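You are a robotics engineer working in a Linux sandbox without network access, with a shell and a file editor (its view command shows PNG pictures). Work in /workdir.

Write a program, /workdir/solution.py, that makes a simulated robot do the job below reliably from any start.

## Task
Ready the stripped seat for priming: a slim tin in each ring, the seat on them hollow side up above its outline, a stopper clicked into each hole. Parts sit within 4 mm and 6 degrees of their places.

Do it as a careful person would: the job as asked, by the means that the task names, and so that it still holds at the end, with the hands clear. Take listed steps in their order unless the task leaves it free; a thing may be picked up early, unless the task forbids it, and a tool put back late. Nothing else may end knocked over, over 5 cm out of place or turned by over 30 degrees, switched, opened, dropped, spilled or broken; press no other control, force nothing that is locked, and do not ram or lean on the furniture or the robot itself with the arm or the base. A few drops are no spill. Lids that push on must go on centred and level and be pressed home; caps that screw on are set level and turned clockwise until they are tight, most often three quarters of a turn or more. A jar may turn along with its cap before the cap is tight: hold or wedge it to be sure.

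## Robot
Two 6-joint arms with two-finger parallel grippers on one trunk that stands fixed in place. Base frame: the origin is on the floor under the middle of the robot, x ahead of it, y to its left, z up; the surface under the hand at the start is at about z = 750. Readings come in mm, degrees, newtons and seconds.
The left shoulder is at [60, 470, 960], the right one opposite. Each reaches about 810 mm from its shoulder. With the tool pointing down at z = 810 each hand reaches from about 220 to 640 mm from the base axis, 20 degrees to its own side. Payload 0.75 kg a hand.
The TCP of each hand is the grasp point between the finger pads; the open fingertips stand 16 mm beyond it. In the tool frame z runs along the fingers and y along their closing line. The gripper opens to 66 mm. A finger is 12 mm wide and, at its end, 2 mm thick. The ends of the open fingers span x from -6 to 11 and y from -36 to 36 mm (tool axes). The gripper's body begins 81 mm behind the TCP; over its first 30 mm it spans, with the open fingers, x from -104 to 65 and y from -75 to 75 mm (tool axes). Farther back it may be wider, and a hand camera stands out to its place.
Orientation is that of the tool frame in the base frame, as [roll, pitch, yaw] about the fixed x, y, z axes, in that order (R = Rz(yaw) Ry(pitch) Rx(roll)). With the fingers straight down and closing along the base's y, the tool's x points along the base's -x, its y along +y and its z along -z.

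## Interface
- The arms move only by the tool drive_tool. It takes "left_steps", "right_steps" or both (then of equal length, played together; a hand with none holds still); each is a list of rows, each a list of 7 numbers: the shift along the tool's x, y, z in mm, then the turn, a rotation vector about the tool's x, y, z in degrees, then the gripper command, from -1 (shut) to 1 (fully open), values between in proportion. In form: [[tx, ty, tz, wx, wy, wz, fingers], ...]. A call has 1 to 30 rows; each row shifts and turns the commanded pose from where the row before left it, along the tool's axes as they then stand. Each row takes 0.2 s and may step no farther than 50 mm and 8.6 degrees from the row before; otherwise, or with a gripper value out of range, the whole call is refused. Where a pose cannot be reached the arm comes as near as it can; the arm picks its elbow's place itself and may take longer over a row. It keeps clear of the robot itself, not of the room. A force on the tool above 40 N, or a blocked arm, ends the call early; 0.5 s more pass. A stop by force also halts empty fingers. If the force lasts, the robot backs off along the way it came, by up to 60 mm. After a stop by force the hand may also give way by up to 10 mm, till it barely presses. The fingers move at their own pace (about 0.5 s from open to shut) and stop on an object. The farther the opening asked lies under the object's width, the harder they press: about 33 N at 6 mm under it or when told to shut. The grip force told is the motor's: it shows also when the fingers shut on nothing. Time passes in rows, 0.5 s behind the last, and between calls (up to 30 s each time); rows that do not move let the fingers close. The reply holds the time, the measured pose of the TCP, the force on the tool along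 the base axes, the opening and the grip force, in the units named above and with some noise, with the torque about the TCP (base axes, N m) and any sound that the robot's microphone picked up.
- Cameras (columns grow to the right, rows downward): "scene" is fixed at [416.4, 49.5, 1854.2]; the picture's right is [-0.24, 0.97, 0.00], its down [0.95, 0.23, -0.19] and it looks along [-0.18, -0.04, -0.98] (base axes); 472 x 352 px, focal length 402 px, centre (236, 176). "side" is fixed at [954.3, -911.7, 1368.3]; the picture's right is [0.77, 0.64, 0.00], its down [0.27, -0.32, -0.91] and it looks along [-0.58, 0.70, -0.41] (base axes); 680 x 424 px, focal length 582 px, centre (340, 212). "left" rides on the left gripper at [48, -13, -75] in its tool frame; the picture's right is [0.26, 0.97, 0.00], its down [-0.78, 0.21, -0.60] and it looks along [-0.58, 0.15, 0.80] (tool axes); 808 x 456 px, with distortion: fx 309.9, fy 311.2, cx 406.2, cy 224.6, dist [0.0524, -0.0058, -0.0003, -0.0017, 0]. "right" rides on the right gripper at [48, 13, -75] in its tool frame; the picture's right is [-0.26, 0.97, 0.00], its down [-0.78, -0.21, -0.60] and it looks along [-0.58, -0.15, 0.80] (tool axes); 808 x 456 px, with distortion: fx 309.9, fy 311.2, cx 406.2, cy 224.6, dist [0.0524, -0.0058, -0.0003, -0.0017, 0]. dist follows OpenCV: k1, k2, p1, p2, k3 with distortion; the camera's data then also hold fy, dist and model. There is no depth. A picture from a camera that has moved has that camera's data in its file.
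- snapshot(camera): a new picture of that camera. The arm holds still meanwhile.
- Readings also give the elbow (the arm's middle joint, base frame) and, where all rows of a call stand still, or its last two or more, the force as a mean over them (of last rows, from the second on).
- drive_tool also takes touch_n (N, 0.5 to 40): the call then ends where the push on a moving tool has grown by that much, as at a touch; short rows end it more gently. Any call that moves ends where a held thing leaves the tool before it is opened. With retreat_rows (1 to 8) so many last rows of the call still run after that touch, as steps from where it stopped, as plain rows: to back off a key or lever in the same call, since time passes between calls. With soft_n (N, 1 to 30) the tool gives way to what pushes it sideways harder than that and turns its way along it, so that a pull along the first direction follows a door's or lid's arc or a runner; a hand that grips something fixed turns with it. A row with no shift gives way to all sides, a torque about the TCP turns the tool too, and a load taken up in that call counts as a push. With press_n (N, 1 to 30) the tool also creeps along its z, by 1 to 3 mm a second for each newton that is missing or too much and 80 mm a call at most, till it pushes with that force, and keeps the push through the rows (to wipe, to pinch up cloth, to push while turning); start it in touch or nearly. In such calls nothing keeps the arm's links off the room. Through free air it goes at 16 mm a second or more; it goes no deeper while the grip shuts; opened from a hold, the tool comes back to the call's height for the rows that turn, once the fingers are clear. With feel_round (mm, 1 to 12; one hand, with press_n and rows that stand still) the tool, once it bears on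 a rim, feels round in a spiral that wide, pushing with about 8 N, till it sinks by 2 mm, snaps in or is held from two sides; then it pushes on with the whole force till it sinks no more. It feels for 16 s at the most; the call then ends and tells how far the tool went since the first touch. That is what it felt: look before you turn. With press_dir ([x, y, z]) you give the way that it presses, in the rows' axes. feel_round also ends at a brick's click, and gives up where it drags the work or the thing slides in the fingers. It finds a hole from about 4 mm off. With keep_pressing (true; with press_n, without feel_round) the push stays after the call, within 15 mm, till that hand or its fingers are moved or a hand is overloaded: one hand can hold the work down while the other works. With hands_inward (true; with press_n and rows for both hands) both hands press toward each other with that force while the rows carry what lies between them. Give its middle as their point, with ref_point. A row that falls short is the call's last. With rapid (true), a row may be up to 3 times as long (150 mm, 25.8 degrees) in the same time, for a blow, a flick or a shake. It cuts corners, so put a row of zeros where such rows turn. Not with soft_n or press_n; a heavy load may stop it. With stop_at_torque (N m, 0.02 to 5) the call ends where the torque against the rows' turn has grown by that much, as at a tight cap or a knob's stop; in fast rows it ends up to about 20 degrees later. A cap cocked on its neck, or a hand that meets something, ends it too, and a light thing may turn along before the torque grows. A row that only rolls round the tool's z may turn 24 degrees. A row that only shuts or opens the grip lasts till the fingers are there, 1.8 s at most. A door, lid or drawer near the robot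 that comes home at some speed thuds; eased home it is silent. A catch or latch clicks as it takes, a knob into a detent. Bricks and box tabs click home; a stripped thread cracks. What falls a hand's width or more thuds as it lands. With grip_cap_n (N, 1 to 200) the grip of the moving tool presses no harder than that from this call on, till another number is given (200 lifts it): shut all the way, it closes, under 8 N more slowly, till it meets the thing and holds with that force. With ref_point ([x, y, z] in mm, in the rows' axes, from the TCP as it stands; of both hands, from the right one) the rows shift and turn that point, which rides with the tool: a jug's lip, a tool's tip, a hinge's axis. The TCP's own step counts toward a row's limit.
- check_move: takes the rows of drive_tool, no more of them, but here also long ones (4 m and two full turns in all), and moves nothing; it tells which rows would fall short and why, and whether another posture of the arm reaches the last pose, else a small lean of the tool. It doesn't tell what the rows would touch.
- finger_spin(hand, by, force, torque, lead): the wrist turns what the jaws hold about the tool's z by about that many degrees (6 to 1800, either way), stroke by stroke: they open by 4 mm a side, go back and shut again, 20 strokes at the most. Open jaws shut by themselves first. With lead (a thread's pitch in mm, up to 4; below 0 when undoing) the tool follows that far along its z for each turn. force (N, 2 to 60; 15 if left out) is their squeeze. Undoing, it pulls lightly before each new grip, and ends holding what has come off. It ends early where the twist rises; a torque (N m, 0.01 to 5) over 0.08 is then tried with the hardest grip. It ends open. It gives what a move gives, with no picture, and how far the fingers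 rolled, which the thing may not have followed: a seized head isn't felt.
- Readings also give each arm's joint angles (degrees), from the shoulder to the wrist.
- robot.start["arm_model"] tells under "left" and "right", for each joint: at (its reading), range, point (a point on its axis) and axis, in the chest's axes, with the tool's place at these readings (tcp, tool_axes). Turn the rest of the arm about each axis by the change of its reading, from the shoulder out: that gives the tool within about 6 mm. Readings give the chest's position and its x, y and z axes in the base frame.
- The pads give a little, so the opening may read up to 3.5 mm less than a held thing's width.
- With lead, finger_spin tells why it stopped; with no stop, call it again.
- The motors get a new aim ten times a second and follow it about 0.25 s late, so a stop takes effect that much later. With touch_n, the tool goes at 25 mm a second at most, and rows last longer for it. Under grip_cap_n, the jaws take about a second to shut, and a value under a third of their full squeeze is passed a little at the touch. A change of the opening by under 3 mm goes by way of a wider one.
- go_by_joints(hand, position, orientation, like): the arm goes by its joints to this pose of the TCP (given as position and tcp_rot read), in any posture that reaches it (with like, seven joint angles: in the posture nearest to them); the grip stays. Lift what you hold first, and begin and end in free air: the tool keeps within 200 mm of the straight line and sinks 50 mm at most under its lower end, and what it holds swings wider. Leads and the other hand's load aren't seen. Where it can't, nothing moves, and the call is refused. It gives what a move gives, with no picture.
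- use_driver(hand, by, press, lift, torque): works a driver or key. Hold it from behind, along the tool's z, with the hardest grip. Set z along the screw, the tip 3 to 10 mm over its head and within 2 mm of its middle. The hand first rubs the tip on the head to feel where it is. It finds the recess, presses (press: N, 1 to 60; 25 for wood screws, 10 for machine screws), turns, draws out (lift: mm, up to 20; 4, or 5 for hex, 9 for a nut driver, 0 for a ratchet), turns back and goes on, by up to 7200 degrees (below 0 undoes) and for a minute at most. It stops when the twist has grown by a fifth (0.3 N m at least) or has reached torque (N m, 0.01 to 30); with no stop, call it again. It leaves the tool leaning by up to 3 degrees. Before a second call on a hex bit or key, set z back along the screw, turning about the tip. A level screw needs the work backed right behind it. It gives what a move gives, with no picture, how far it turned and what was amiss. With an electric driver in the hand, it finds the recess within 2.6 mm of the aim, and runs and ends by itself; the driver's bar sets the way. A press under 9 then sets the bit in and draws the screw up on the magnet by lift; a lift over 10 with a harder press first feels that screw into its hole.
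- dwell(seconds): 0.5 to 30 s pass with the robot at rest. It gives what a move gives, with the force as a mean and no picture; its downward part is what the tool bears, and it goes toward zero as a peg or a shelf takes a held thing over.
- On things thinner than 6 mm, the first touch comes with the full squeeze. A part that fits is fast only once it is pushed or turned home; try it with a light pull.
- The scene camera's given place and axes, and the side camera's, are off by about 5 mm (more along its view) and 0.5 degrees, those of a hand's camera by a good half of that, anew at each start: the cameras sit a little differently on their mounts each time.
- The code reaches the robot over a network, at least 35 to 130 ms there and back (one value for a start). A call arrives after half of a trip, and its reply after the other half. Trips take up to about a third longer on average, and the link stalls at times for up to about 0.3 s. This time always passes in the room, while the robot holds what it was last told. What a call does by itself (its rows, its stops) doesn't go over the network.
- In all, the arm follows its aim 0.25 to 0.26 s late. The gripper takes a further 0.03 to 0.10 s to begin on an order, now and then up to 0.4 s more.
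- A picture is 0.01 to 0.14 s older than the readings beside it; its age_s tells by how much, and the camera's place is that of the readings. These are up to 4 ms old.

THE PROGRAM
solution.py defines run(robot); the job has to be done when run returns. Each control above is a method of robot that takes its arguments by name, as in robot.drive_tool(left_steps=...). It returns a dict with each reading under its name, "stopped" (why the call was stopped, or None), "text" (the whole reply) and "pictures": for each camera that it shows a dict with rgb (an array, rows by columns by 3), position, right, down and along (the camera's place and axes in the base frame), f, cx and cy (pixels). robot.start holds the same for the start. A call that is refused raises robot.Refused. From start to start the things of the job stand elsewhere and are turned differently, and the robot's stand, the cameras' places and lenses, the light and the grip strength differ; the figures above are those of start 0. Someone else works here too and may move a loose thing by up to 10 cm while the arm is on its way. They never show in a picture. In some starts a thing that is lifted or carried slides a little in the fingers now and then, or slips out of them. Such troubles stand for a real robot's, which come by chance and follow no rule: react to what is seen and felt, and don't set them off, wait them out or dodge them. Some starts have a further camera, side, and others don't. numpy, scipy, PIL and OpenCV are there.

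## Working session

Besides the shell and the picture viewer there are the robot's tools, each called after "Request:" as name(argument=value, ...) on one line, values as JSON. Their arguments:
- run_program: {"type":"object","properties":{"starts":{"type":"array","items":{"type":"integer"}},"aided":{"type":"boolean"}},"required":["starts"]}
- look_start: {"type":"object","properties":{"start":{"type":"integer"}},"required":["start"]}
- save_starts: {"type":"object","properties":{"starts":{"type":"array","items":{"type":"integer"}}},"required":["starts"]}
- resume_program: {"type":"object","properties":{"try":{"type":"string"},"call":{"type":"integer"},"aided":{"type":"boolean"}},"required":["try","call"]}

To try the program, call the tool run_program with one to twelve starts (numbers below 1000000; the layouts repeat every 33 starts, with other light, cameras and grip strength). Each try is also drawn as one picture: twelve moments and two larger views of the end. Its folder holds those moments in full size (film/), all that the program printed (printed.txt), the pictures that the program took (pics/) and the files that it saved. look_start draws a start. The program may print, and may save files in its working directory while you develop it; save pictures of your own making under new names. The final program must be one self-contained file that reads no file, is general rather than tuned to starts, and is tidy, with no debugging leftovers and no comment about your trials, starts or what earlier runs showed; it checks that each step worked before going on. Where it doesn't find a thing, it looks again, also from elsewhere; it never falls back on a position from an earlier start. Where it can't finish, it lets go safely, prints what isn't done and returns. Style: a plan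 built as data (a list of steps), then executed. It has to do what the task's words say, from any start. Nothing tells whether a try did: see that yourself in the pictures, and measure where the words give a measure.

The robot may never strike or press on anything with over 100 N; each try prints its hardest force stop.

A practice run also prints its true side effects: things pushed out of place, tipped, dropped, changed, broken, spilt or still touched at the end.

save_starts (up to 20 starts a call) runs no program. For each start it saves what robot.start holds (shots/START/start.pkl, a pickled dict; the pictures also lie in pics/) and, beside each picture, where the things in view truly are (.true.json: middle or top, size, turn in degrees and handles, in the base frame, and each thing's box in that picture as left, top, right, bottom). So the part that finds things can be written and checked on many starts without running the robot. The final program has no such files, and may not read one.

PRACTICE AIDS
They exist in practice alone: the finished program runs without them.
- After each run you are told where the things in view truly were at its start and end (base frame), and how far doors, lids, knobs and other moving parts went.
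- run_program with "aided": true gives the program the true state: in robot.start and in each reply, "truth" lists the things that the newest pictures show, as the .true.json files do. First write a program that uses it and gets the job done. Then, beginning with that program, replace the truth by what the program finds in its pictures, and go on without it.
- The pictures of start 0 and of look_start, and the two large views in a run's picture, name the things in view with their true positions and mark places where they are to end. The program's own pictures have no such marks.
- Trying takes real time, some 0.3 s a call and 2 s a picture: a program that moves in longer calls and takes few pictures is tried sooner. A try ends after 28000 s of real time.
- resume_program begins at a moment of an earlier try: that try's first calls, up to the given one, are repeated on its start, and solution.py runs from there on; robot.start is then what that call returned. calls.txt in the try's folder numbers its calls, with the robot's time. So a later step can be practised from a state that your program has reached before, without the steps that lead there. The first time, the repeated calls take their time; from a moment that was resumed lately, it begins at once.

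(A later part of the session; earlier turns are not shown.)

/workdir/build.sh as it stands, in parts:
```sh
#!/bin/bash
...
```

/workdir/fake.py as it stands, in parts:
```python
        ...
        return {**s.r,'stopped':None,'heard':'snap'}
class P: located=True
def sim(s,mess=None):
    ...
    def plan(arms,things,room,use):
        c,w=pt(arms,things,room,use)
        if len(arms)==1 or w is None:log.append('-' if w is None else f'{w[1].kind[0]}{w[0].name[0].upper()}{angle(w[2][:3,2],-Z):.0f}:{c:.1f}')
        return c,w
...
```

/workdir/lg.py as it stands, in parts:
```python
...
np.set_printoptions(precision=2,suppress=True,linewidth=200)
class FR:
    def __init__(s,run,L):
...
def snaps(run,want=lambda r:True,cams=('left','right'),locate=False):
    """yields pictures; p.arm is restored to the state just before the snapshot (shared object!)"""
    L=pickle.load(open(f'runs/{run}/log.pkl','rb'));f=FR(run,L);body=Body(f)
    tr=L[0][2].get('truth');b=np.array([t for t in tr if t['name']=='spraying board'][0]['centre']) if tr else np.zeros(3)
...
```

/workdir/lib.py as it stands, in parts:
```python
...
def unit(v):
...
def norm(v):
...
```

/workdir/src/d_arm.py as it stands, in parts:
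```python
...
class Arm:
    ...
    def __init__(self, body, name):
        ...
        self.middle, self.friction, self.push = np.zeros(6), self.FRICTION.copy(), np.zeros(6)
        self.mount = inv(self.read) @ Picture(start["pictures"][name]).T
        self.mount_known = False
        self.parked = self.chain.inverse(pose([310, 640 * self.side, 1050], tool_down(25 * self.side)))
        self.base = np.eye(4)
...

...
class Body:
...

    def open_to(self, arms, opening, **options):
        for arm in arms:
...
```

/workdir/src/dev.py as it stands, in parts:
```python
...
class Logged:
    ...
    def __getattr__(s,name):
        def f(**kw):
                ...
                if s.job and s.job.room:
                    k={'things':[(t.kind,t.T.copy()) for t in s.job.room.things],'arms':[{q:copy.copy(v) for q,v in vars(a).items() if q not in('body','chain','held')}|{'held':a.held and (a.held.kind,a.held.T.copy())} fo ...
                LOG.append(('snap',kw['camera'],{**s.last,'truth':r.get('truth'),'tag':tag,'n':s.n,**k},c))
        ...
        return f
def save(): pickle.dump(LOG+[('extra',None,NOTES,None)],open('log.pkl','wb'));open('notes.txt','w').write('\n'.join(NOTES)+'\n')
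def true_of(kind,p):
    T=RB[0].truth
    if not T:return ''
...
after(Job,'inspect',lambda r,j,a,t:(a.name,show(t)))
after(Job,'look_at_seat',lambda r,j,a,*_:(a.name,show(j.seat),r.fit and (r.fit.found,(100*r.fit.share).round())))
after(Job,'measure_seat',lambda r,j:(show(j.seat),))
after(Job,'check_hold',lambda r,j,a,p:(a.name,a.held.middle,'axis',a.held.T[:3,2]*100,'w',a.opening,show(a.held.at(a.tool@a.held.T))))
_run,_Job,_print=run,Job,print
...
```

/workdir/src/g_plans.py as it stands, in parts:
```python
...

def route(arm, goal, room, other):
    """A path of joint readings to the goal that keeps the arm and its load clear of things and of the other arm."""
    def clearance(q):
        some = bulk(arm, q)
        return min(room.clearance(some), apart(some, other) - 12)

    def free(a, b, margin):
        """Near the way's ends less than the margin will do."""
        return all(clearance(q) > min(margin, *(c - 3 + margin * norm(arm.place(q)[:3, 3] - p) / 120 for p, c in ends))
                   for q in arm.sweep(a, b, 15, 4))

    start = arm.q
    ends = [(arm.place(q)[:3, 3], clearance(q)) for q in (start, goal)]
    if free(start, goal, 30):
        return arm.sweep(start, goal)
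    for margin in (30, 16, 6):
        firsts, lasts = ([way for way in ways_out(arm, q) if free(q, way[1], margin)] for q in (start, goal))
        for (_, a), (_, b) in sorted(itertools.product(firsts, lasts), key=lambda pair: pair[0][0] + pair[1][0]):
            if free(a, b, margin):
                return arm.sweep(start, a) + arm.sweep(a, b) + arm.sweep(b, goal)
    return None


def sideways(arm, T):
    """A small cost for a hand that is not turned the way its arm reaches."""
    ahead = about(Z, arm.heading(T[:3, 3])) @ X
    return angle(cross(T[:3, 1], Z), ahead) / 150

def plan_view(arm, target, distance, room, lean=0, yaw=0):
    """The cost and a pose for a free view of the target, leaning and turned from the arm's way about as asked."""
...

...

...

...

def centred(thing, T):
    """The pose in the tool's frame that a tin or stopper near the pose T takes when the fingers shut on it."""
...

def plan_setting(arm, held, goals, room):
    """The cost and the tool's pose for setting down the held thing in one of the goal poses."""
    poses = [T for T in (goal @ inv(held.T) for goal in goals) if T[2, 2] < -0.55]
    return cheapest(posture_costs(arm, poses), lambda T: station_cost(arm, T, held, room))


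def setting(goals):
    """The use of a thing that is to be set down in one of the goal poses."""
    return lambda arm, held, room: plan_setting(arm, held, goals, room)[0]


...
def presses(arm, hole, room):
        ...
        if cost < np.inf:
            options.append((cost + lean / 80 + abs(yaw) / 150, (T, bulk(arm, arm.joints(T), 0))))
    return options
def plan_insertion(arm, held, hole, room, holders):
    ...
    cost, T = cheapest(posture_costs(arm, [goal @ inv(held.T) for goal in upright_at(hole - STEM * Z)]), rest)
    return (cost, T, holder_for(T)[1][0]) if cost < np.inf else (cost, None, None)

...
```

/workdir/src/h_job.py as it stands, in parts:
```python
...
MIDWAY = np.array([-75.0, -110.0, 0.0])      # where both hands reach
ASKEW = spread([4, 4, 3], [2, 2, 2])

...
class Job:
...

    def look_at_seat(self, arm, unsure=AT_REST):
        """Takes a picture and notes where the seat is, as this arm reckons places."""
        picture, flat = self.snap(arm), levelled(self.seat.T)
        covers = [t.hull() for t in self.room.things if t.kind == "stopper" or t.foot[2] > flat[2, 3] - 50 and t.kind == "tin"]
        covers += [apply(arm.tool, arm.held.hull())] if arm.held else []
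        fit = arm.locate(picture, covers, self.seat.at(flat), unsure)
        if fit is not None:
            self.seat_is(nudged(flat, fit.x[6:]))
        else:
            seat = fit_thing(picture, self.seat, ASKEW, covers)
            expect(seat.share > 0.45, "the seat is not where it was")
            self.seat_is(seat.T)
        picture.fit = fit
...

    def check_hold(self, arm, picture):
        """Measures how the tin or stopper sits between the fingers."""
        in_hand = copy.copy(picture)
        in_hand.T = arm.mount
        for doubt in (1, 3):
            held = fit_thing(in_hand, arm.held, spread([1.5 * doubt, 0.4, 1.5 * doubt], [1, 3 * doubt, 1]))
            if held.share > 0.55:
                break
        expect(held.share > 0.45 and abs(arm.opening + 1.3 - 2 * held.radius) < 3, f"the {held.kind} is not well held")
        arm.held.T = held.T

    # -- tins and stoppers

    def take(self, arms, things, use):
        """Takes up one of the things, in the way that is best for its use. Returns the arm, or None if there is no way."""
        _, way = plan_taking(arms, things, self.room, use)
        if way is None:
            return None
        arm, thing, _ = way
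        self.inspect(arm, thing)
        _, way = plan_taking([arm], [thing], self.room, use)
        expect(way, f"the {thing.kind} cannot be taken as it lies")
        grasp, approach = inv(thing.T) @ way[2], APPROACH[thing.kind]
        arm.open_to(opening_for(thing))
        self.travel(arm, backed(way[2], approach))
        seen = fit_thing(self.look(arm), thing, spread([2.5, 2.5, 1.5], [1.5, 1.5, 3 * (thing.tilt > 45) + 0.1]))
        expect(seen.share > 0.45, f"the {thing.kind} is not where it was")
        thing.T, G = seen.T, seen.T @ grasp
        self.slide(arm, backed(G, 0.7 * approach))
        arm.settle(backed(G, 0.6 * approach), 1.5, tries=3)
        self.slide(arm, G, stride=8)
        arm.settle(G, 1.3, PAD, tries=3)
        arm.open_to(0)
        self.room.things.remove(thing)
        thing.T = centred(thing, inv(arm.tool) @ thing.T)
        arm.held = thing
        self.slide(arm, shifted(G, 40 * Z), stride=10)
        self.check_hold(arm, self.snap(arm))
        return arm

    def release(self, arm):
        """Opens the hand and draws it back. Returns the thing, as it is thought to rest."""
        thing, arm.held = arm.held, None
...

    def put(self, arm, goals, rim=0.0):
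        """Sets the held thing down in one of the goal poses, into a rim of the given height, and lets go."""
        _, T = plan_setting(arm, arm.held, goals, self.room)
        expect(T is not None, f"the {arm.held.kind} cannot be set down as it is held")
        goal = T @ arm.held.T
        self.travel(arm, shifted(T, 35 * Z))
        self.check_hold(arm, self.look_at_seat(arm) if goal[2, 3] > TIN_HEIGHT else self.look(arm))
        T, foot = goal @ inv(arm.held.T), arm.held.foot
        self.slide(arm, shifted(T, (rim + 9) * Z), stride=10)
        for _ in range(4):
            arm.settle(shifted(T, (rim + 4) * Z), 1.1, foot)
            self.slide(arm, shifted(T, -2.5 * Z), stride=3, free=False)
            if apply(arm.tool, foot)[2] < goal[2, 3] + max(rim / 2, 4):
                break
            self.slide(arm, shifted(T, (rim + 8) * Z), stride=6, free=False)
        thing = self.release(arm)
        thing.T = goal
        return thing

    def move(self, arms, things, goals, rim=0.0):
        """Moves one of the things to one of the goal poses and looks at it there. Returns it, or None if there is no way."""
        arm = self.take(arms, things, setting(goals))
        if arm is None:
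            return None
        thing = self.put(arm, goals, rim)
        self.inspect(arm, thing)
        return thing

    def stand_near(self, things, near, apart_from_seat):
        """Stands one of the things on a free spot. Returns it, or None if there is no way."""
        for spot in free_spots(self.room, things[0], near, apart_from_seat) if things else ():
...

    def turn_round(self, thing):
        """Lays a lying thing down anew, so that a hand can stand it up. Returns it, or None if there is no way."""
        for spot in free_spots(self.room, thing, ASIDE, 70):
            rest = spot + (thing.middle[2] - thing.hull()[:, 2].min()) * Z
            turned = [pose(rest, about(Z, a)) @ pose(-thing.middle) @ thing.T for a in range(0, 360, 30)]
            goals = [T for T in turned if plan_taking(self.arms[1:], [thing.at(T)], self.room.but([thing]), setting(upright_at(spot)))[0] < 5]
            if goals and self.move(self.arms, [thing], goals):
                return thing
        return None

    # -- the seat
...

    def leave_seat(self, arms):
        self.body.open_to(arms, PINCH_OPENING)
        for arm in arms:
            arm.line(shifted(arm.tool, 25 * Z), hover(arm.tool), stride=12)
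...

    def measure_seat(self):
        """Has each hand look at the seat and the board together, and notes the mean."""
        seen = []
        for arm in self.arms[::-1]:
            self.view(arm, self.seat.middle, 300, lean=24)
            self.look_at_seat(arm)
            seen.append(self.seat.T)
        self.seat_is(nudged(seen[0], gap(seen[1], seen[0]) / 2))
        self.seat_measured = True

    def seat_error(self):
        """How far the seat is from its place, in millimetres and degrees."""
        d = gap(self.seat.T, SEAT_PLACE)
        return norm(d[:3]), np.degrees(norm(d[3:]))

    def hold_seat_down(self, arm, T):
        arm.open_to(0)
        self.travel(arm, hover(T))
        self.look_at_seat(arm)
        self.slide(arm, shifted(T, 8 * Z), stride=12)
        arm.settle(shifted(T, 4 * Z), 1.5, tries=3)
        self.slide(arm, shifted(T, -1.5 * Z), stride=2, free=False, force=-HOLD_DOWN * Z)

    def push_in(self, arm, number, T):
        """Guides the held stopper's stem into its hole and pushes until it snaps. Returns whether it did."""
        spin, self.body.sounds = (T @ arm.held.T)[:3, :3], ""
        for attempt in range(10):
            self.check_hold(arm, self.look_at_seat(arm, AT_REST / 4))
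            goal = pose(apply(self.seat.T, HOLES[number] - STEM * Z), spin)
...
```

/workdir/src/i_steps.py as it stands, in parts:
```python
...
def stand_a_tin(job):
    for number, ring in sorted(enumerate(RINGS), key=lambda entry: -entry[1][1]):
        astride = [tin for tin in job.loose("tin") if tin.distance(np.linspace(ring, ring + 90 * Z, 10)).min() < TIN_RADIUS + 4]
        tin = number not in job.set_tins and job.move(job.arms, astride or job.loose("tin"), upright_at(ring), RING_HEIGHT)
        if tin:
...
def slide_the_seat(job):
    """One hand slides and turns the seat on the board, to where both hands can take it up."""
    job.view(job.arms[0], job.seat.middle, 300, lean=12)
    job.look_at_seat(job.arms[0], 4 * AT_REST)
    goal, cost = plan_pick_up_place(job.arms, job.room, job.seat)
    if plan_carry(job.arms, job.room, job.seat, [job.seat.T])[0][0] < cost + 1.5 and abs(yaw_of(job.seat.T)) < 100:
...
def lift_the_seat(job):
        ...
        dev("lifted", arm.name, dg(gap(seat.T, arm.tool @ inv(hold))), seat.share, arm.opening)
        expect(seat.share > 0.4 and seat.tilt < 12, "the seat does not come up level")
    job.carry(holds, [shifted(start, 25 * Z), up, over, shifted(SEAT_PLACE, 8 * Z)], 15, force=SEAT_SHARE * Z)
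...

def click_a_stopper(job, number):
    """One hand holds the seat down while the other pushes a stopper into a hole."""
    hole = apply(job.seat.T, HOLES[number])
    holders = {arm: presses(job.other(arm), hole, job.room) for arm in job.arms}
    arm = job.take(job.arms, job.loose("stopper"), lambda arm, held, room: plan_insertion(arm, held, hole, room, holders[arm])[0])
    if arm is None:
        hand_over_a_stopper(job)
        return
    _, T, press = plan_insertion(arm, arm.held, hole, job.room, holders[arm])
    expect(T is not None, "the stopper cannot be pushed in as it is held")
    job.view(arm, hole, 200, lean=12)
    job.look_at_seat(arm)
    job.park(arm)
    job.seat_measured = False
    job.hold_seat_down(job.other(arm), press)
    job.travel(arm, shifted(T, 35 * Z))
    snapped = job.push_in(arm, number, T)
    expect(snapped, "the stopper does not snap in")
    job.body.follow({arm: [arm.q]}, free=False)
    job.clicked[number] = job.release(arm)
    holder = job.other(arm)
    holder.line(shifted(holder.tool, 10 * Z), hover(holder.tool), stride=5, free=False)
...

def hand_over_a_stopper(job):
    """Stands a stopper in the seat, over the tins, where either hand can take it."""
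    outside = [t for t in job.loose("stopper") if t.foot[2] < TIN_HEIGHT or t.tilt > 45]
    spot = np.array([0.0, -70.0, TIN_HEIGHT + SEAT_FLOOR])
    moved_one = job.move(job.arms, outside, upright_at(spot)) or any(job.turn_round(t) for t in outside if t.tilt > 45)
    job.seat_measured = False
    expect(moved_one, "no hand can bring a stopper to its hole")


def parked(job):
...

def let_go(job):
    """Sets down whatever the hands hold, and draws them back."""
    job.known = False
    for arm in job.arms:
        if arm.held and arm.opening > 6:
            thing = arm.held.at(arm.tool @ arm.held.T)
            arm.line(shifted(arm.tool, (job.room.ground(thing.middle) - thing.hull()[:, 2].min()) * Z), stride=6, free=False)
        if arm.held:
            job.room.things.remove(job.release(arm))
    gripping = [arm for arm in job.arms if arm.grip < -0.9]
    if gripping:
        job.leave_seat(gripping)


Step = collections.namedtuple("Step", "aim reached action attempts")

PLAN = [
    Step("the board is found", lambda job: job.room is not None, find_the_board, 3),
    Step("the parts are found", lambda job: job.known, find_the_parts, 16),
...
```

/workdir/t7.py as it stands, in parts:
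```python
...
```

```bash
cd /workdir; cat > ed.py <<'E'
import re
def sub(f,a,b,n=1):
    s=open('src/'+f).read(); assert s.count(a)>=1,(f,a[:60]); assert n!=1 or s.count(a)==1,(f,'multi',a[:60]); open('src/'+f,'w').write(s.replace(a,b))
def fn(f,name,new):
    """replace a def (method or function) by name"""
    s=open('src/'+f).read(); m=re.search(r'^( *)def '+name+r'\(.*?(?=^\n*(?:(?!\1 )[ ]*\S)|\Z)',s,re.S|re.M)
    L=s.split('\n');i=[k for k,l in enumerate(L) if re.match(r' *def '+name+r'\(',l)];assert len(i)==1,(name,i);i=i[0]
    ind=len(L[i])-len(L[i].lstrip());j=i+1
    while j<len(L) and (not L[j].strip() or len(L[j])-len(L[j].lstrip())>ind):j+=1
    while not L[j-1].strip():j-=1
    if new: L[i:j]=new.strip('\n').split('\n')
    else:
        while j<len(L) and not L[j].strip():j+=1
        L[i:j]=[]
    open('src/'+f,'w').write('\n'.join(L))
E
cat > e1.py <<'E'
from ed import *
sub('d_arm.py','''        self.mount = inv(self.read) @ Picture(start["pictures"][name]).T
        self.mount_known = False
''','''        self.lens = Picture(start["pictures"][name])
        self.mount, self.mount_known = inv(self.read) @ self.lens.T, False
        self.lens.hidden = self.lens.silhouette(finger_bodies(66), 4, inv(self.mount))
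''')
sub('d_arm.py','''    def open_to(self, arms, opening, **options):''','''    def relax(self, arms):
        """Aims the arms at where they are, so that they stop pressing."""
        for arm in arms:
            arm.push = np.zeros(6)
        self.drive({arm: [arm.chain.forward(arm.q + arm.middle)[0]] for arm in arms})

    def open_to(self, arms, opening, **options):''')
fn('g_plans.py','plan_view','''
def plan_view(arm, points, distance, room, lean=0, yaw=0):
    """The cost and a pose for a free view of the points, leaning and turned from the arm's way about as asked."""
    target, options = (points.min(0) + points.max(0)) / 2, []
    for more_yaw, its_lean in itertools.product(range(-90, 91, 15), (-12, 0, 12, 24, 36, 48)):
        R = tool_down(arm.heading(target) + more_yaw, its_lean)
        T = pose(target - R @ (distance * unit([-0.22, 0, 1]) + arm.mount[:3, 3]), R)
        missed = 1 - arm.lens.shows(apply(inv(T @ arm.mount), points)).mean()
        options.append((arm.strain(arm.joints(T)) + abs(more_yaw - yaw) / 120 + abs(its_lean - lean) / 30 + 8 * missed, T))

    def hindrance(T):
        sight = np.linspace(target, apply(T, arm.mount[:3, 3]), 16)
        hiding = sum(t.distance(sight).min() < 12 and t.distance(sight[:1])[0] > 12 for t in room.things if t.kind == "tin")
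        hiding += sum(t.distance(sight).min() < 12 and target[2] < t.foot[2] - 60 for t in room.things if t.kind == "seat")
        return awkward(arm, T, room, 66) + tight(room.clearance(moved(T, finger_balls(66))), 12, 30) + 4 * hiding

    return cheapest(options, hindrance)
''')
sub('g_plans.py','''            options.append((cost + lean / 80 + abs(yaw) / 150, (T, bulk(arm, arm.joints(T), 0))))''',
'''            room_taken = np.vstack([bulk(arm, arm.joints(P), 0) for P in (T, hover(T))])
            options.append((cost + lean / 80 + abs(yaw) / 150, (T, room_taken)))''')
sub('g_plans.py','''def centred(thing, T):''','''def as_it_is_at(thing, spot):
    """The poses in which a thing, tilted as it is, rests on the spot."""
    middle = spot + (thing.middle[2] - thing.hull()[:, 2].min()) * Z
    return [pose(middle, about(Z, spin)) @ pose(-thing.middle) @ thing.T for spin in range(0, 360, 30)]


def centred(thing, T):''')
fn('h_job.py','look_at_seat','''
    def look_at_seat(self, arm, unsure=AT_REST):
        """Takes a picture and, if the seat shows in it, notes where that is as this arm reckons places."""
        picture, flat = self.snap(arm), levelled(self.seat.T)
        covers = [t.hull() for t in self.room.things if t.kind == "stopper" or t.foot[2] > flat[2, 3] - 50 and t.kind == "tin"]
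        covers += [apply(arm.tool, arm.held.hull())] if arm.held else []
        picture.fit = (arm.locate(picture, covers, self.seat.at(flat), unsure)
                       or arm.locate(picture, covers, self.seat.at(flat), 9 * unsure))
        if picture.fit:
            self.seat_is(nudged(flat, picture.fit.x[6:]))
        return picture
''')
fn('h_job.py','view','''
    def view(self, arm, points, distance, **wishes):
        """Takes the hand's camera to where it sees the points."""
        self.park(self.other(arm))
        _, T = plan_view(arm, np.array(points, float, ndmin=2), distance, self.room, **wishes)
        expect(T is not None, f"the {arm.name} hand gets no view of its work")
        self.travel(arm, T)
        if arm.grip < 1:
            arm.open_to(66)
''')
fn('h_job.py','check_hold','''
    def check_hold(self, arm, picture):
        """Checks that the tin or stopper is between the fingers, and measures how it sits there."""
        expect(abs(arm.opening + 1.3 - 2 * arm.held.radius) < 3.5, f"the {arm.held.kind} is not in the hand")
        fits = []
        for doubt in (2.5, 6, 12):
            fits.append(fit_held(picture, arm.mount, arm.held, arm.opening, doubt))
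            if fits[-1].share > 0.66:
                break
        best = max(fits, key=lambda thing: thing.share)
        if best.share > 0.45:
            arm.held.T = best.T
        arm.held.share = best.share
''')
fn('h_job.py','take','''
    def take(self, arms, things, use):
        """Takes up one of the things, in the way that is best for its use. Returns the arm, or None if there is no way."""
        _, way = plan_taking(arms, things, self.room, use)
        if way is None:
            return None
        arm, thing, _ = way
        self.inspect(arm, thing)
        _, way = plan_taking([arm], [thing], self.room, use)
        expect(way, f"the {thing.kind} cannot be taken as it lies")
        grasp, approach = inv(thing.T) @ way[2], APPROACH[thing.kind]
        arm.open_to(opening_for(thing))
        self.travel(arm, backed(way[2], approach))
        for part in (0.7, 0.55):
            seen = fit_thing(self.look(arm), thing, spread([2.5, 2.5, 1.2], [1.5, 1.5, 3 * (thing.tilt > 45) + 0.1]))
            expect(seen.share > 0.42, f"the {thing.kind} is not where it was")
            thing.T, G = seen.T, seen.T @ grasp
            self.slide(arm, backed(G, part * approach))
        arm.settle(backed(G, 0.5 * approach), 1.5, tries=3)
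        self.slide(arm, G, stride=8)
        expect(arm.miss(G, PAD) < 9 and arm.settle(G, 1.3, PAD, tries=3) < 5, f"the fingers do not get round the {thing.kind}")
        arm.open_to(0)
        self.room.things.remove(thing)
        thing.T = centred(thing, inv(arm.tool) @ thing.T)
        arm.held = thing
        self.slide(arm, shifted(G, 40 * Z), stride=10)
        self.check_hold(arm, self.snap(arm))
        return arm
''')
sub('h_job.py','''        arm.open_to(opening_for(thing))
        arm.line(backed(''','''        self.body.relax([arm])
        arm.open_to(opening_for(thing))
        arm.line(backed(''')
fn('h_job.py','put','''
    def put(self, arm, goals, rim=0.0):
        """Sets the held thing down in one of the goal poses, into a rim of the given height, and lets go."""
        _, T = plan_setting(arm, arm.held, goals, self.room)
        expect(T is not None, f"the {arm.held.kind} cannot be set down as it is held")
        goal = T @ arm.held.T
        self.travel(arm, shifted(T, 40 * Z))
        for attempt in range(5):
            self.check_hold(arm, self.look_at_seat(arm) if goal[2, 3] > TIN_HEIGHT else self.look(arm))
            T, foot = goal @ inv(arm.held.T), arm.held.foot
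            self.slide(arm, shifted(T, (rim + 9) * Z), stride=10)
            if attempt > 0:
                arm.settle(shifted(T, (rim + 4) * Z), 1.1, foot)
                self.slide(arm, shifted(T, -2.5 * Z), stride=3, free=False)
                if apply(arm.tool, foot)[2] < goal[2, 3] + max(rim / 2, 4) or attempt == 4:
                    break
                self.slide(arm, shifted(T, (rim + 12) * Z), stride=6, free=False)
        thing = self.release(arm)
        thing.T = goal
        return thing

    def put_away(self, arm):
        """Sets the held thing down on a free spot near by: upright if the hand can, else as it hangs."""
        thing = arm.held.at(arm.tool @ arm.held.T)
        spots = free_spots(self.room, thing, thing.middle, 60) + [RELAY] * (thing.kind == "stopper" and self.seat.foot[2] > 50)
        for goals in [upright_at(spot) for spot in spots] + [as_it_is_at(thing, spot) for spot in spots]:
            if plan_setting(arm, arm.held, goals, self.room)[1] is not None:
                self.put(arm, goals)
                return
''')
fn('h_job.py','turn_round','''
    def turn_round(self, thing):
        """Lays a lying thing down anew, so that a hand can stand it up. Returns it, or None if there is no way."""
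        for spot in free_spots(self.room, thing, ASIDE, 70):
            goals = [T for T in as_it_is_at(thing, spot)
                     if plan_taking(self.arms[1:], [thing.at(T)], self.room.but([thing]), setting(upright_at(spot)))[0] < 5]
            if goals and self.move(self.arms, [thing], goals):
                return thing
        return None
''')
sub('h_job.py','''ASKEW = spread''','''RELAY = np.array([0.0, -70.0, TIN_HEIGHT + SEAT_FLOOR])     # in the seat, over the tins, where both hands reach
ASKEW = spread''')
sub('h_job.py','''        self.body.open_to(arms, PINCH_OPENING)
        for arm in arms:''','''        self.body.relax(arms)
        self.body.open_to(arms, PINCH_OPENING)
        for arm in arms:''')
fn('h_job.py','measure_seat','''
    def measure_seat(self):
        """Has each hand look at the seat and the board together, and notes the weighted mean."""
        start, seen = levelled(self.seat.T), []
        for arm in self.arms[::-1]:
            self.view(arm, np.vstack([self.seat.hull(), saddle(0, 0, 40)[0] + OUTLINE]), 400, lean=24)
            fit = self.look_at_seat(arm, 2 * AT_REST).fit
            if fit:
                seen.append((np.linalg.inv(fit.cov[6:, 6:] + spread(0.3, 0.1)), gap(self.seat.T, start)))
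        expect(seen, "the seat is not where it was")
        self.seat_is(nudged(start, np.linalg.solve(sum(weight for weight, _ in seen), sum(weight @ d for weight, d in seen))))
        self.seat_measured = True
''')
fn('h_job.py','hold_seat_down','''
    def hold_seat_down(self, arm, T):
        arm.open_to(0)
        self.travel(arm, hover(T))
        self.look_at_seat(arm)
        self.slide(arm, shifted(T, 9 * Z), stride=12)
        arm.settle(shifted(T, 6 * Z), 1.5, tries=3)
        self.slide(arm, shifted(T, -1.5 * Z), stride=2, free=False, force=-HOLD_DOWN * Z)

    def stop_holding(self, arm):
        self.body.relax([arm])
        arm.line(shifted(arm.tool, 12 * Z), hover(arm.tool), stride=5, free=False)
''')
fn('h_job.py','push_in','''
    def aim_at_hole(self, arm, number, spin):
        """Looks at the held stopper and the seat. Returns the tool's pose that has the stopper home in its hole."""
        self.check_hold(arm, self.look_at_seat(arm, AT_REST / 4))
        return pose(apply(self.seat.T, HOLES[number] - STEM * Z), spin) @ inv(arm.held.T)

    def push_in(self, arm, number, spin):
        """Guides the held stopper's stem into its hole and pushes until it snaps. Returns whether it did."""
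        self.slide(arm, shifted(self.aim_at_hole(arm, number, spin), (STEM + 9) * Z), stride=8)
        self.body.sounds = ""
        for ahead, aside in SEARCH:
            T, foot = self.aim_at_hole(arm, number, spin), arm.held.foot
            T, home = shifted(T, ahead * unit(cross(T[:3, 1], Z)) + aside * T[:3, 1]), apply(T, foot)
            arm.settle(shifted(T, (STEM + 3.5) * Z), 0.8, foot, tries=8)
            before = apply(arm.tool, foot) - home
            self.slide(arm, shifted(T, -Z), stride=2, free=False)
            dev("push", ahead, aside, before, apply(arm.tool, foot) - home, self.body.sounds)
            for force in (5, 10, 16):
                if "snap" in self.body.sounds or force > 5 and apply(arm.tool, foot)[2] - home[2] > STEM - 1.7:
                    break
                self.body.follow({arm: arm.path([shifted(T, -Z)])}, -force * Z, free=False)
                dev("  force", force, apply(arm.tool, foot) - home, self.body.sounds)
            if "snap" in self.body.sounds:
                return True
            self.body.relax([arm])
            self.slide(arm, shifted(arm.tool, 5 * Z), shifted(T, (STEM + 8) * Z), stride=4, free=False)
        return False
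''')
sub('h_job.py','''ASKEW = spread''','''SEARCH = [(0, 0), (0, 0), (1.5, 0), (-1.5, 0), (0, 0), (0, 1.3), (0, -1.3), (2.7, 0), (-2.7, 0), (0, 0)]     # offsets tried at a hole
ASKEW = spread''')
fn('i_steps.py','click_a_stopper','''
def click_a_stopper(job, number):
    """One hand holds the seat down while the other pushes a stopper into a hole."""
    hole = apply(job.seat.T, HOLES[number])
    holders = {arm: presses(job.other(arm), hole, job.room) for arm in job.arms}
    arm = job.take(job.arms, job.loose("stopper"), lambda arm, held, room: plan_insertion(arm, held, hole, room, holders[arm])[0])
    if arm is None:
        hand_over_a_stopper(job)
        return
    _, T, press = plan_insertion(arm, arm.held, hole, job.room, holders[arm])
    expect(T is not None, "the stopper cannot be pushed in as it is held")
    spin, holder = (T @ arm.held.T)[:3, :3], job.other(arm)
    job.travel(arm, shifted(T, 40 * Z))
    job.check_hold(arm, job.look_at_seat(arm))
    job.seat_measured = False
    job.hold_seat_down(holder, press)
    expect(job.push_in(arm, number, spin), "the stopper does not snap in")
    job.clicked[number] = job.release(arm)
    job.stop_holding(holder)
    job.look_at_seat(arm)
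''')
fn('i_steps.py','hand_over_a_stopper','''
def hand_over_a_stopper(job):
    """Stands a stopper in the seat where either hand can take it, or first brings it within better reach."""
    awkward_ones = [t for t in job.loose("stopper") if t.tilt > 45 or norm(t.foot - RELAY) > 15]
    lying = [t for t in awkward_ones if t.tilt > 45]
    job.seat_measured = False
    expect(job.move(job.arms, awkward_ones, upright_at(RELAY)) or job.stand_near(lying, ASIDE, 100)
           or any(job.turn_round(t) for t in lying), "no hand can bring a stopper to its hole")
''')
fn('i_steps.py','let_go','''
def let_go(job):
    """Sets down whatever the hands hold, and draws them back."""
    job.known = False
    gripping = [arm for arm in job.arms if arm.grip < -0.9 and not arm.held]
    for arm in (arm for arm in gripping if arm.opening < 1.5):
        job.stop_holding(arm)
    pinching = [arm for arm in gripping if arm.opening >= 1.5]
    if pinching:
        job.lower_seat(pinching)
        job.leave_seat(pinching)
    for arm in job.arms:
        if arm.held and arm.opening > 6:
            with contextlib.suppress(Trouble):
                job.park(job.other(arm))
                job.put_away(arm)
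        if arm.held and arm.opening > 6:
            thing = arm.held.at(arm.tool @ arm.held.T)
            arm.line(shifted(arm.tool, (job.room.ground(thing.middle) - thing.hull()[:, 2].min()) * Z), stride=6, free=False, touch_n=14)
        if arm.held:
            job.room.things.remove(job.release(arm))
''')
sub('h_job.py','''    def leave_seat(self, arms):''','''    def lower_seat(self, arms):
        """The hands that still pinch the seat sink until it rests."""
        drop = min(apply(arm.tool, TIPS)[:, 2].min() for arm in arms) - SEAT_FLOOR - 2
        if drop > 5:
            self.body.follow({arm: arm.path([shifted(arm.tool, -drop * part * Z) for part in np.linspace(0.04, 1, 25)])
                              for arm in arms}, free=False, touch_n=12)

    def leave_seat(self, arms):''')
sub('i_steps.py','''        expect(seat.share > 0.4 and seat.tilt < 12, "the seat does not come up level")''','''        expect(arm.opening > 1.5 and (seat.share < 0.45 or seat.tilt < 12), "the seat does not come up level")''')
sub('i_steps.py','''    job.view(job.arms[0], job.seat.middle, 300, lean=12)
    job.look_at_seat(job.arms[0], 4 * AT_REST)
''','''    job.view(job.arms[0], job.seat.hull(), 340, lean=12)
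    expect(job.look_at_seat(job.arms[0], 4 * AT_REST).fit, "the seat is not where it was")
''')
sub('h_job.py','''        self.look_at_seat(arm)
        T = self.seat.T @ grip
''','''        expect(self.look_at_seat(arm).fit, "the seat is not where it was")
        T = self.seat.T @ grip
''')
sub('dev.py','''def save(): pickle.dump(LOG+[('extra',None,NOTES,None)],open('log.pkl','wb'));''','''def save():
    for k in range(0,len(LOG),100):pickle.dump(LOG[k:k+100],open(f'log{k//100:02d}.pkl','wb'))
    ''')
sub('dev.py',"'w',a.opening,show","'w',a.opening,a.held.share,show")
sub('dev.py',"if q not in('body','chain','held')","if q not in('body','chain','held','lens')")
E
python e1.py; sed -i "s/pickle.load(open(f'runs\/{run}\/log.pkl','rb'))/readlog(run)/" lg.py dump.py
python - <<'E'
s=open('lg.py').read()
s=s.replace("class FR:","def readlog(run): return [e for f in sorted(glob.glob(f'runs/{run}/log*.pkl')) for e in pickle.load(open(f,'rb'))]\nclass FR:")
open('lg.py','w').write(s)
s=open('dump.py').read().replace("L[1:-1]","L[1:]");open('dump.py','w').write(s)
s=open('fake.py').read().replace("class P: located=True","class F: cov=np.eye(12)\nclass P: located=True;fit=F")
open('fake.py','w').write(s)
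E
./build.sh; grep -n "^def save" -A3 src/dev.py; (python fake.py "[0,29,8,11,22]" & python fake.py "[3,24,25,15,12]"; wait) 2>&1 | cut -c1-330
```

```text
32:def save():
33-    for k in range(0,len(LOG),100):pickle.dump(LOG[k:k+100],open(f'log{k//100:02d}.pkl','wb'))
34-    open('notes.txt','w').write('\n'.join(NOTES)+'\n')
35-def true_of(kind,p):
3 [422  70] |2 sR12:0.5 |3 tR24:0.4 |3 tR0:0.1 |4 |4 |5 |7 sL24:1.4 |8 sR46:1.9 |9 sR0:0.3 |10 |11 46s 1153
0 [372 120] |2 sR0:0.0 |3 tR24:0.3 |3 tR0:0.1 |4 |4 |5 |7 sR41:2.3 |8 sR41:2.4 |9 sR0:0.5 |10 |11 48s 1210
29 [372  20] |2 sR0:0.0 |2 sR0:0.2 |3 tR0:0.1 |3 tR12:0.3 TROUBLE the right arm has no clear way 5s 257
24 [572  70] |3 tR46:1.7 |3 tR24:0.5 |4 |4 |5 |7 - sR41:0.8 |6 |7 sL41:1.1 |8 sR46:2.1 |9 sR12:0.8 |10 |11 24s 1255
8 [572  70] |2 sR12:0.2 |2 sR24:0.4 |3 tL41:0.9 |3 tR24:0.5 |4 |4 |5 |7 - sR41:0.8 |6 |7 sL41:1.1 |8 sR46:2.0 |9 sR12:0.8 |10 |11 28s 1468
25 [572 -30] |2 sR0:0.1 |2 sR12:0.2 |3 tR34:0.5 |3 tR40:1.4 |4 |4 |5 |7 sR50:2.9 |8 sR50:2.9 |9 sR12:1.1 |10 |11 26s 1338
11 [422  70] |2 sR0:0.7 |2 sR24:0.8 |3 tL12:0.2 |3 tR48:1.5 |4 |4 |5 |7 sR46:2.2 |8 sR46:2.1 |9 sR0:0.4 |10 |11 51s 1409
15 [372 120] |2 sR0:0.1 |2 - - - - sR41:3.6 sR44:3.4 sR44:3.4 - sR44:3.1 sR43:2.4 sR39:2.4 sR43:3.7 - - - sR13:1.9 |2 sR43:3.7 |3 tR24:0.4 |3 tR0:0.1 |4 |4 |5 |7 sR41:2.5 |8 sR34:2.3 |9 sR0:0.4 |10 |11 54s 1393
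22 [522  70] |2 sR12:0.2 |2 sR24:0.9 |2 sR1:3.2 |3 tR41:0.9 |3 tR12:0.2 |4 |4 |5 |7 sR50:3.2 |8 sR46:1.9 |9 sR12:0.9 |10 |11 42s 1467
12 [372  20] |2 sR0:0.0 |2 sR0:0.2 |2 sR12:0.8 |3 tR0:0.0 |3 tR0:0.0 |4 |5 |7 sR34:2.0 |8 sR34:2.4 |9 sR0:0.7 |10 |11 48s 1348
```

```bash
cd /workdir; python t7.py 2>&1 | cut -c1-250; python - <<'E'
from util import *
for s in (29,):
    T=truth(s);b=[t for t in T if t['name']=='spraying board'][0]['centre']
    for t in T:
        if t['name'] in('slim tin','masking stopper','stripped seat'):print(t['name'],np.array(t['centre'])-b)
E
```

```text
['stand_a_tin', 'move', 'put', 'travel', 'go', 'route']
[ 58.45  51.83  44.43   3.63  72.3  -17.44] [ -2.8   36.48 111.48] 7.712129619934414 [-3.17 17.   73.72  9.1 ] 434.4394580673134 9
[ 46.48  19.53 102.01  -0.4   46.52   1.63] [   0.95 -162.09  111.43] 33.503756983625806 [  -9.11 -178.81   49.09    9.1 ] 604.65666127098 9
29 [372  20] |2 sR0:0.0 |2 sR0:0.2 |3 tR0:0.1 |3 tR12:0.3 TROUBLE the right arm has no clear way 6s 257
stripped seat [-38. 304.   8.]
slim tin [-3. 35. 46.]
slim tin [  55. -194.   46.]
masking stopper [  67. -452.    4.]
masking stopper [-100. -131.   13.]
masking stopper [  18. -115.   13.]
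```

```bash
cd /workdir; cat > e2.py <<'E'
from ed import *
fn('g_plans.py','route','''
def route(arm, goal, room, other):
    """A path of joint readings to the goal that keeps the arm and its load clear of things and of the other arm."""
    def clearance(q):
        some = bulk(arm, q)
        return min(room.clearance(some), apart(some, other) - 12)

    def free(path, margin, growth):
        """Near the way's ends less than the margin will do."""
        return all(q is not None and clearance(q) > min(margin, *(c - 3 + growth * norm(arm.place(q)[:3, 3] - p) for p, c in ends))
                   for q in path)

    def straight(a, b, stride):
        return [arm.joints(T) for T in between(arm.place(a), arm.place(b), stride)] * (a is not b)

    start = arm.q
    ends = [(arm.place(q)[:3, 3], clearance(q)) for q in (start, goal)]
    if free(arm.sweep(start, goal, 15, 4), 30, 0.25):
        return arm.sweep(start, goal)
    for margin in (30, 16, 6):
        firsts, lasts = ([way for way in ways_out(arm, q) if free(straight(q, way[1], 12), margin, 0)] for q in (start, goal))
        for (_, a), (_, b) in sorted(itertools.product(firsts, lasts), key=lambda pair: pair[0][0] + pair[1][0]):
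            if free(arm.sweep(a, b, 15, 4), margin, margin / 120):
                return straight(start, a, 20) + arm.sweep(a, b) + straight(b, goal, 20)
    return None
''')
fn('g_plans.py','plan_setting','''
def plan_setting(arm, held, goals, room):
    """The cost and the tool's pose for setting down the held thing in one of the goal poses."""
    def rest(T):
        hull = apply(T, held.hull())
        nearest = min([t.distance(hull).min() for t in room.things if t.kind != "seat"], default=np.inf)
        return station_cost(arm, T, held, room) + tight(nearest, 4, 25)

    return cheapest(posture_costs(arm, [T for T in (goal @ inv(held.T) for goal in goals) if T[2, 2] < -0.55]), rest)
''')
sub('g_plans.py','''    return (cost, T, holder_for(T)[1][0]) if cost < np.inf else (cost, None, None)''',
'''    end_on = held.T[0, 2] > 0.1      # the camera would see the stopper from its top, and not the hole under it
    return (cost + 0.8 * end_on, T, holder_for(T)[1][0]) if cost < np.inf else (cost, None, None)''')
sub('i_steps.py','''        astride = [tin for tin in job.loose("tin") if tin.distance(np.linspace(ring, ring + 90 * Z, 10)).min() < TIN_RADIUS + 4]
''','')
sub('i_steps.py','astride or job.loose','job.loose')
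E
python e2.py; sed -i "s/log.append('-' if w is None else f'{w\[1\].kind\[0\]}{w\[0\].name\[0\].upper()}{angle(w\[2\]\[:3,2\],-Z):.0f}:{c:.1f}')/log.append('-' if w is None else f'{w[1].kind[0]}{w[0].name[0].upper()}{np.degrees(np.arcsin(-w[2][2,0])):.0f}:{c:.1f}')/" fake.py; ./build.sh; (python fake.py "[0,29,2,7]" & python fake.py "[3,27,30,32]"; wait) 2>&1 | cut -c1-330
```

```text
3 [422  70] |2 sR12:0.5 |3 tR24:0.4 |3 tR-0:0.1 |4 |4 |5 |7 sL24:1.4 |8 sR46:1.9 |9 sR-0:0.3 |10 |11 49s 1164
0 [372 120] |2 sR-0:0.0 |3 tR24:0.3 |3 tR-0:0.1 |4 |4 |5 |7 sR41:2.3 |8 sR24:2.6 |9 sR-0:0.5 |10 |11 52s 1202
27 [422  20] |2 sR-0:0.0 |2 sR-0:0.0 |3 tR12:0.2 |3 tR-0:0.0 |4 |4 |5 |7 sR41:2.1 |8 sR41:2.2 |9 sR12:0.6 |10 |11 55s 1302
29 [372  20] |2 sR-0:0.0 |2 sR-0:0.2 |3 tR12:0.2 |3 tR-0:0.0 |4 |4 |5 |7 sR34:2.0 |8 sR46:2.1 |9 sR-0:0.4 |10 |11 66s 1378
30 [372  70] |2 sR-0:0.1 |2 sR12:0.3 |3 tL-0:0.1 |3 tR-0:0.1 |4 |4 |5 |7 sR34:2.0 |8 sR46:2.1 |9 sR-0:1.0 |10 |11 58s 1359
2 [422  20] |2 sR-0:0.1 |2 sR-0:0.2 |3 tR12:0.2 |3 tR-0:0.1 |4 |4 |5 |7 sR41:2.1 |8 sR41:2.2 |9 sR-0:0.5 |10 |11 55s 1305
32 [472 120] |2 sR-0:0.1 |2 sR12:0.8 |3 tL-0:0.1 |3 tR12:0.2 |4 |4 |5 |7 sR50:3.2 |8 sR50:2.0 |9 sR-0:0.5 |10 |11 44s 1314
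7 [472 120] |2 sR34:1.1 |2 sR24:1.4 |3 tR41:0.9 |3 tR12:0.2 |4 |4 |5 |7 sR50:3.3 |8 sR41:2.3 |9 sR-0:0.5 |10 |11 50s 1326
```

```bash
cd /workdir
python -c "import solution"
```

```text
(no output)
```

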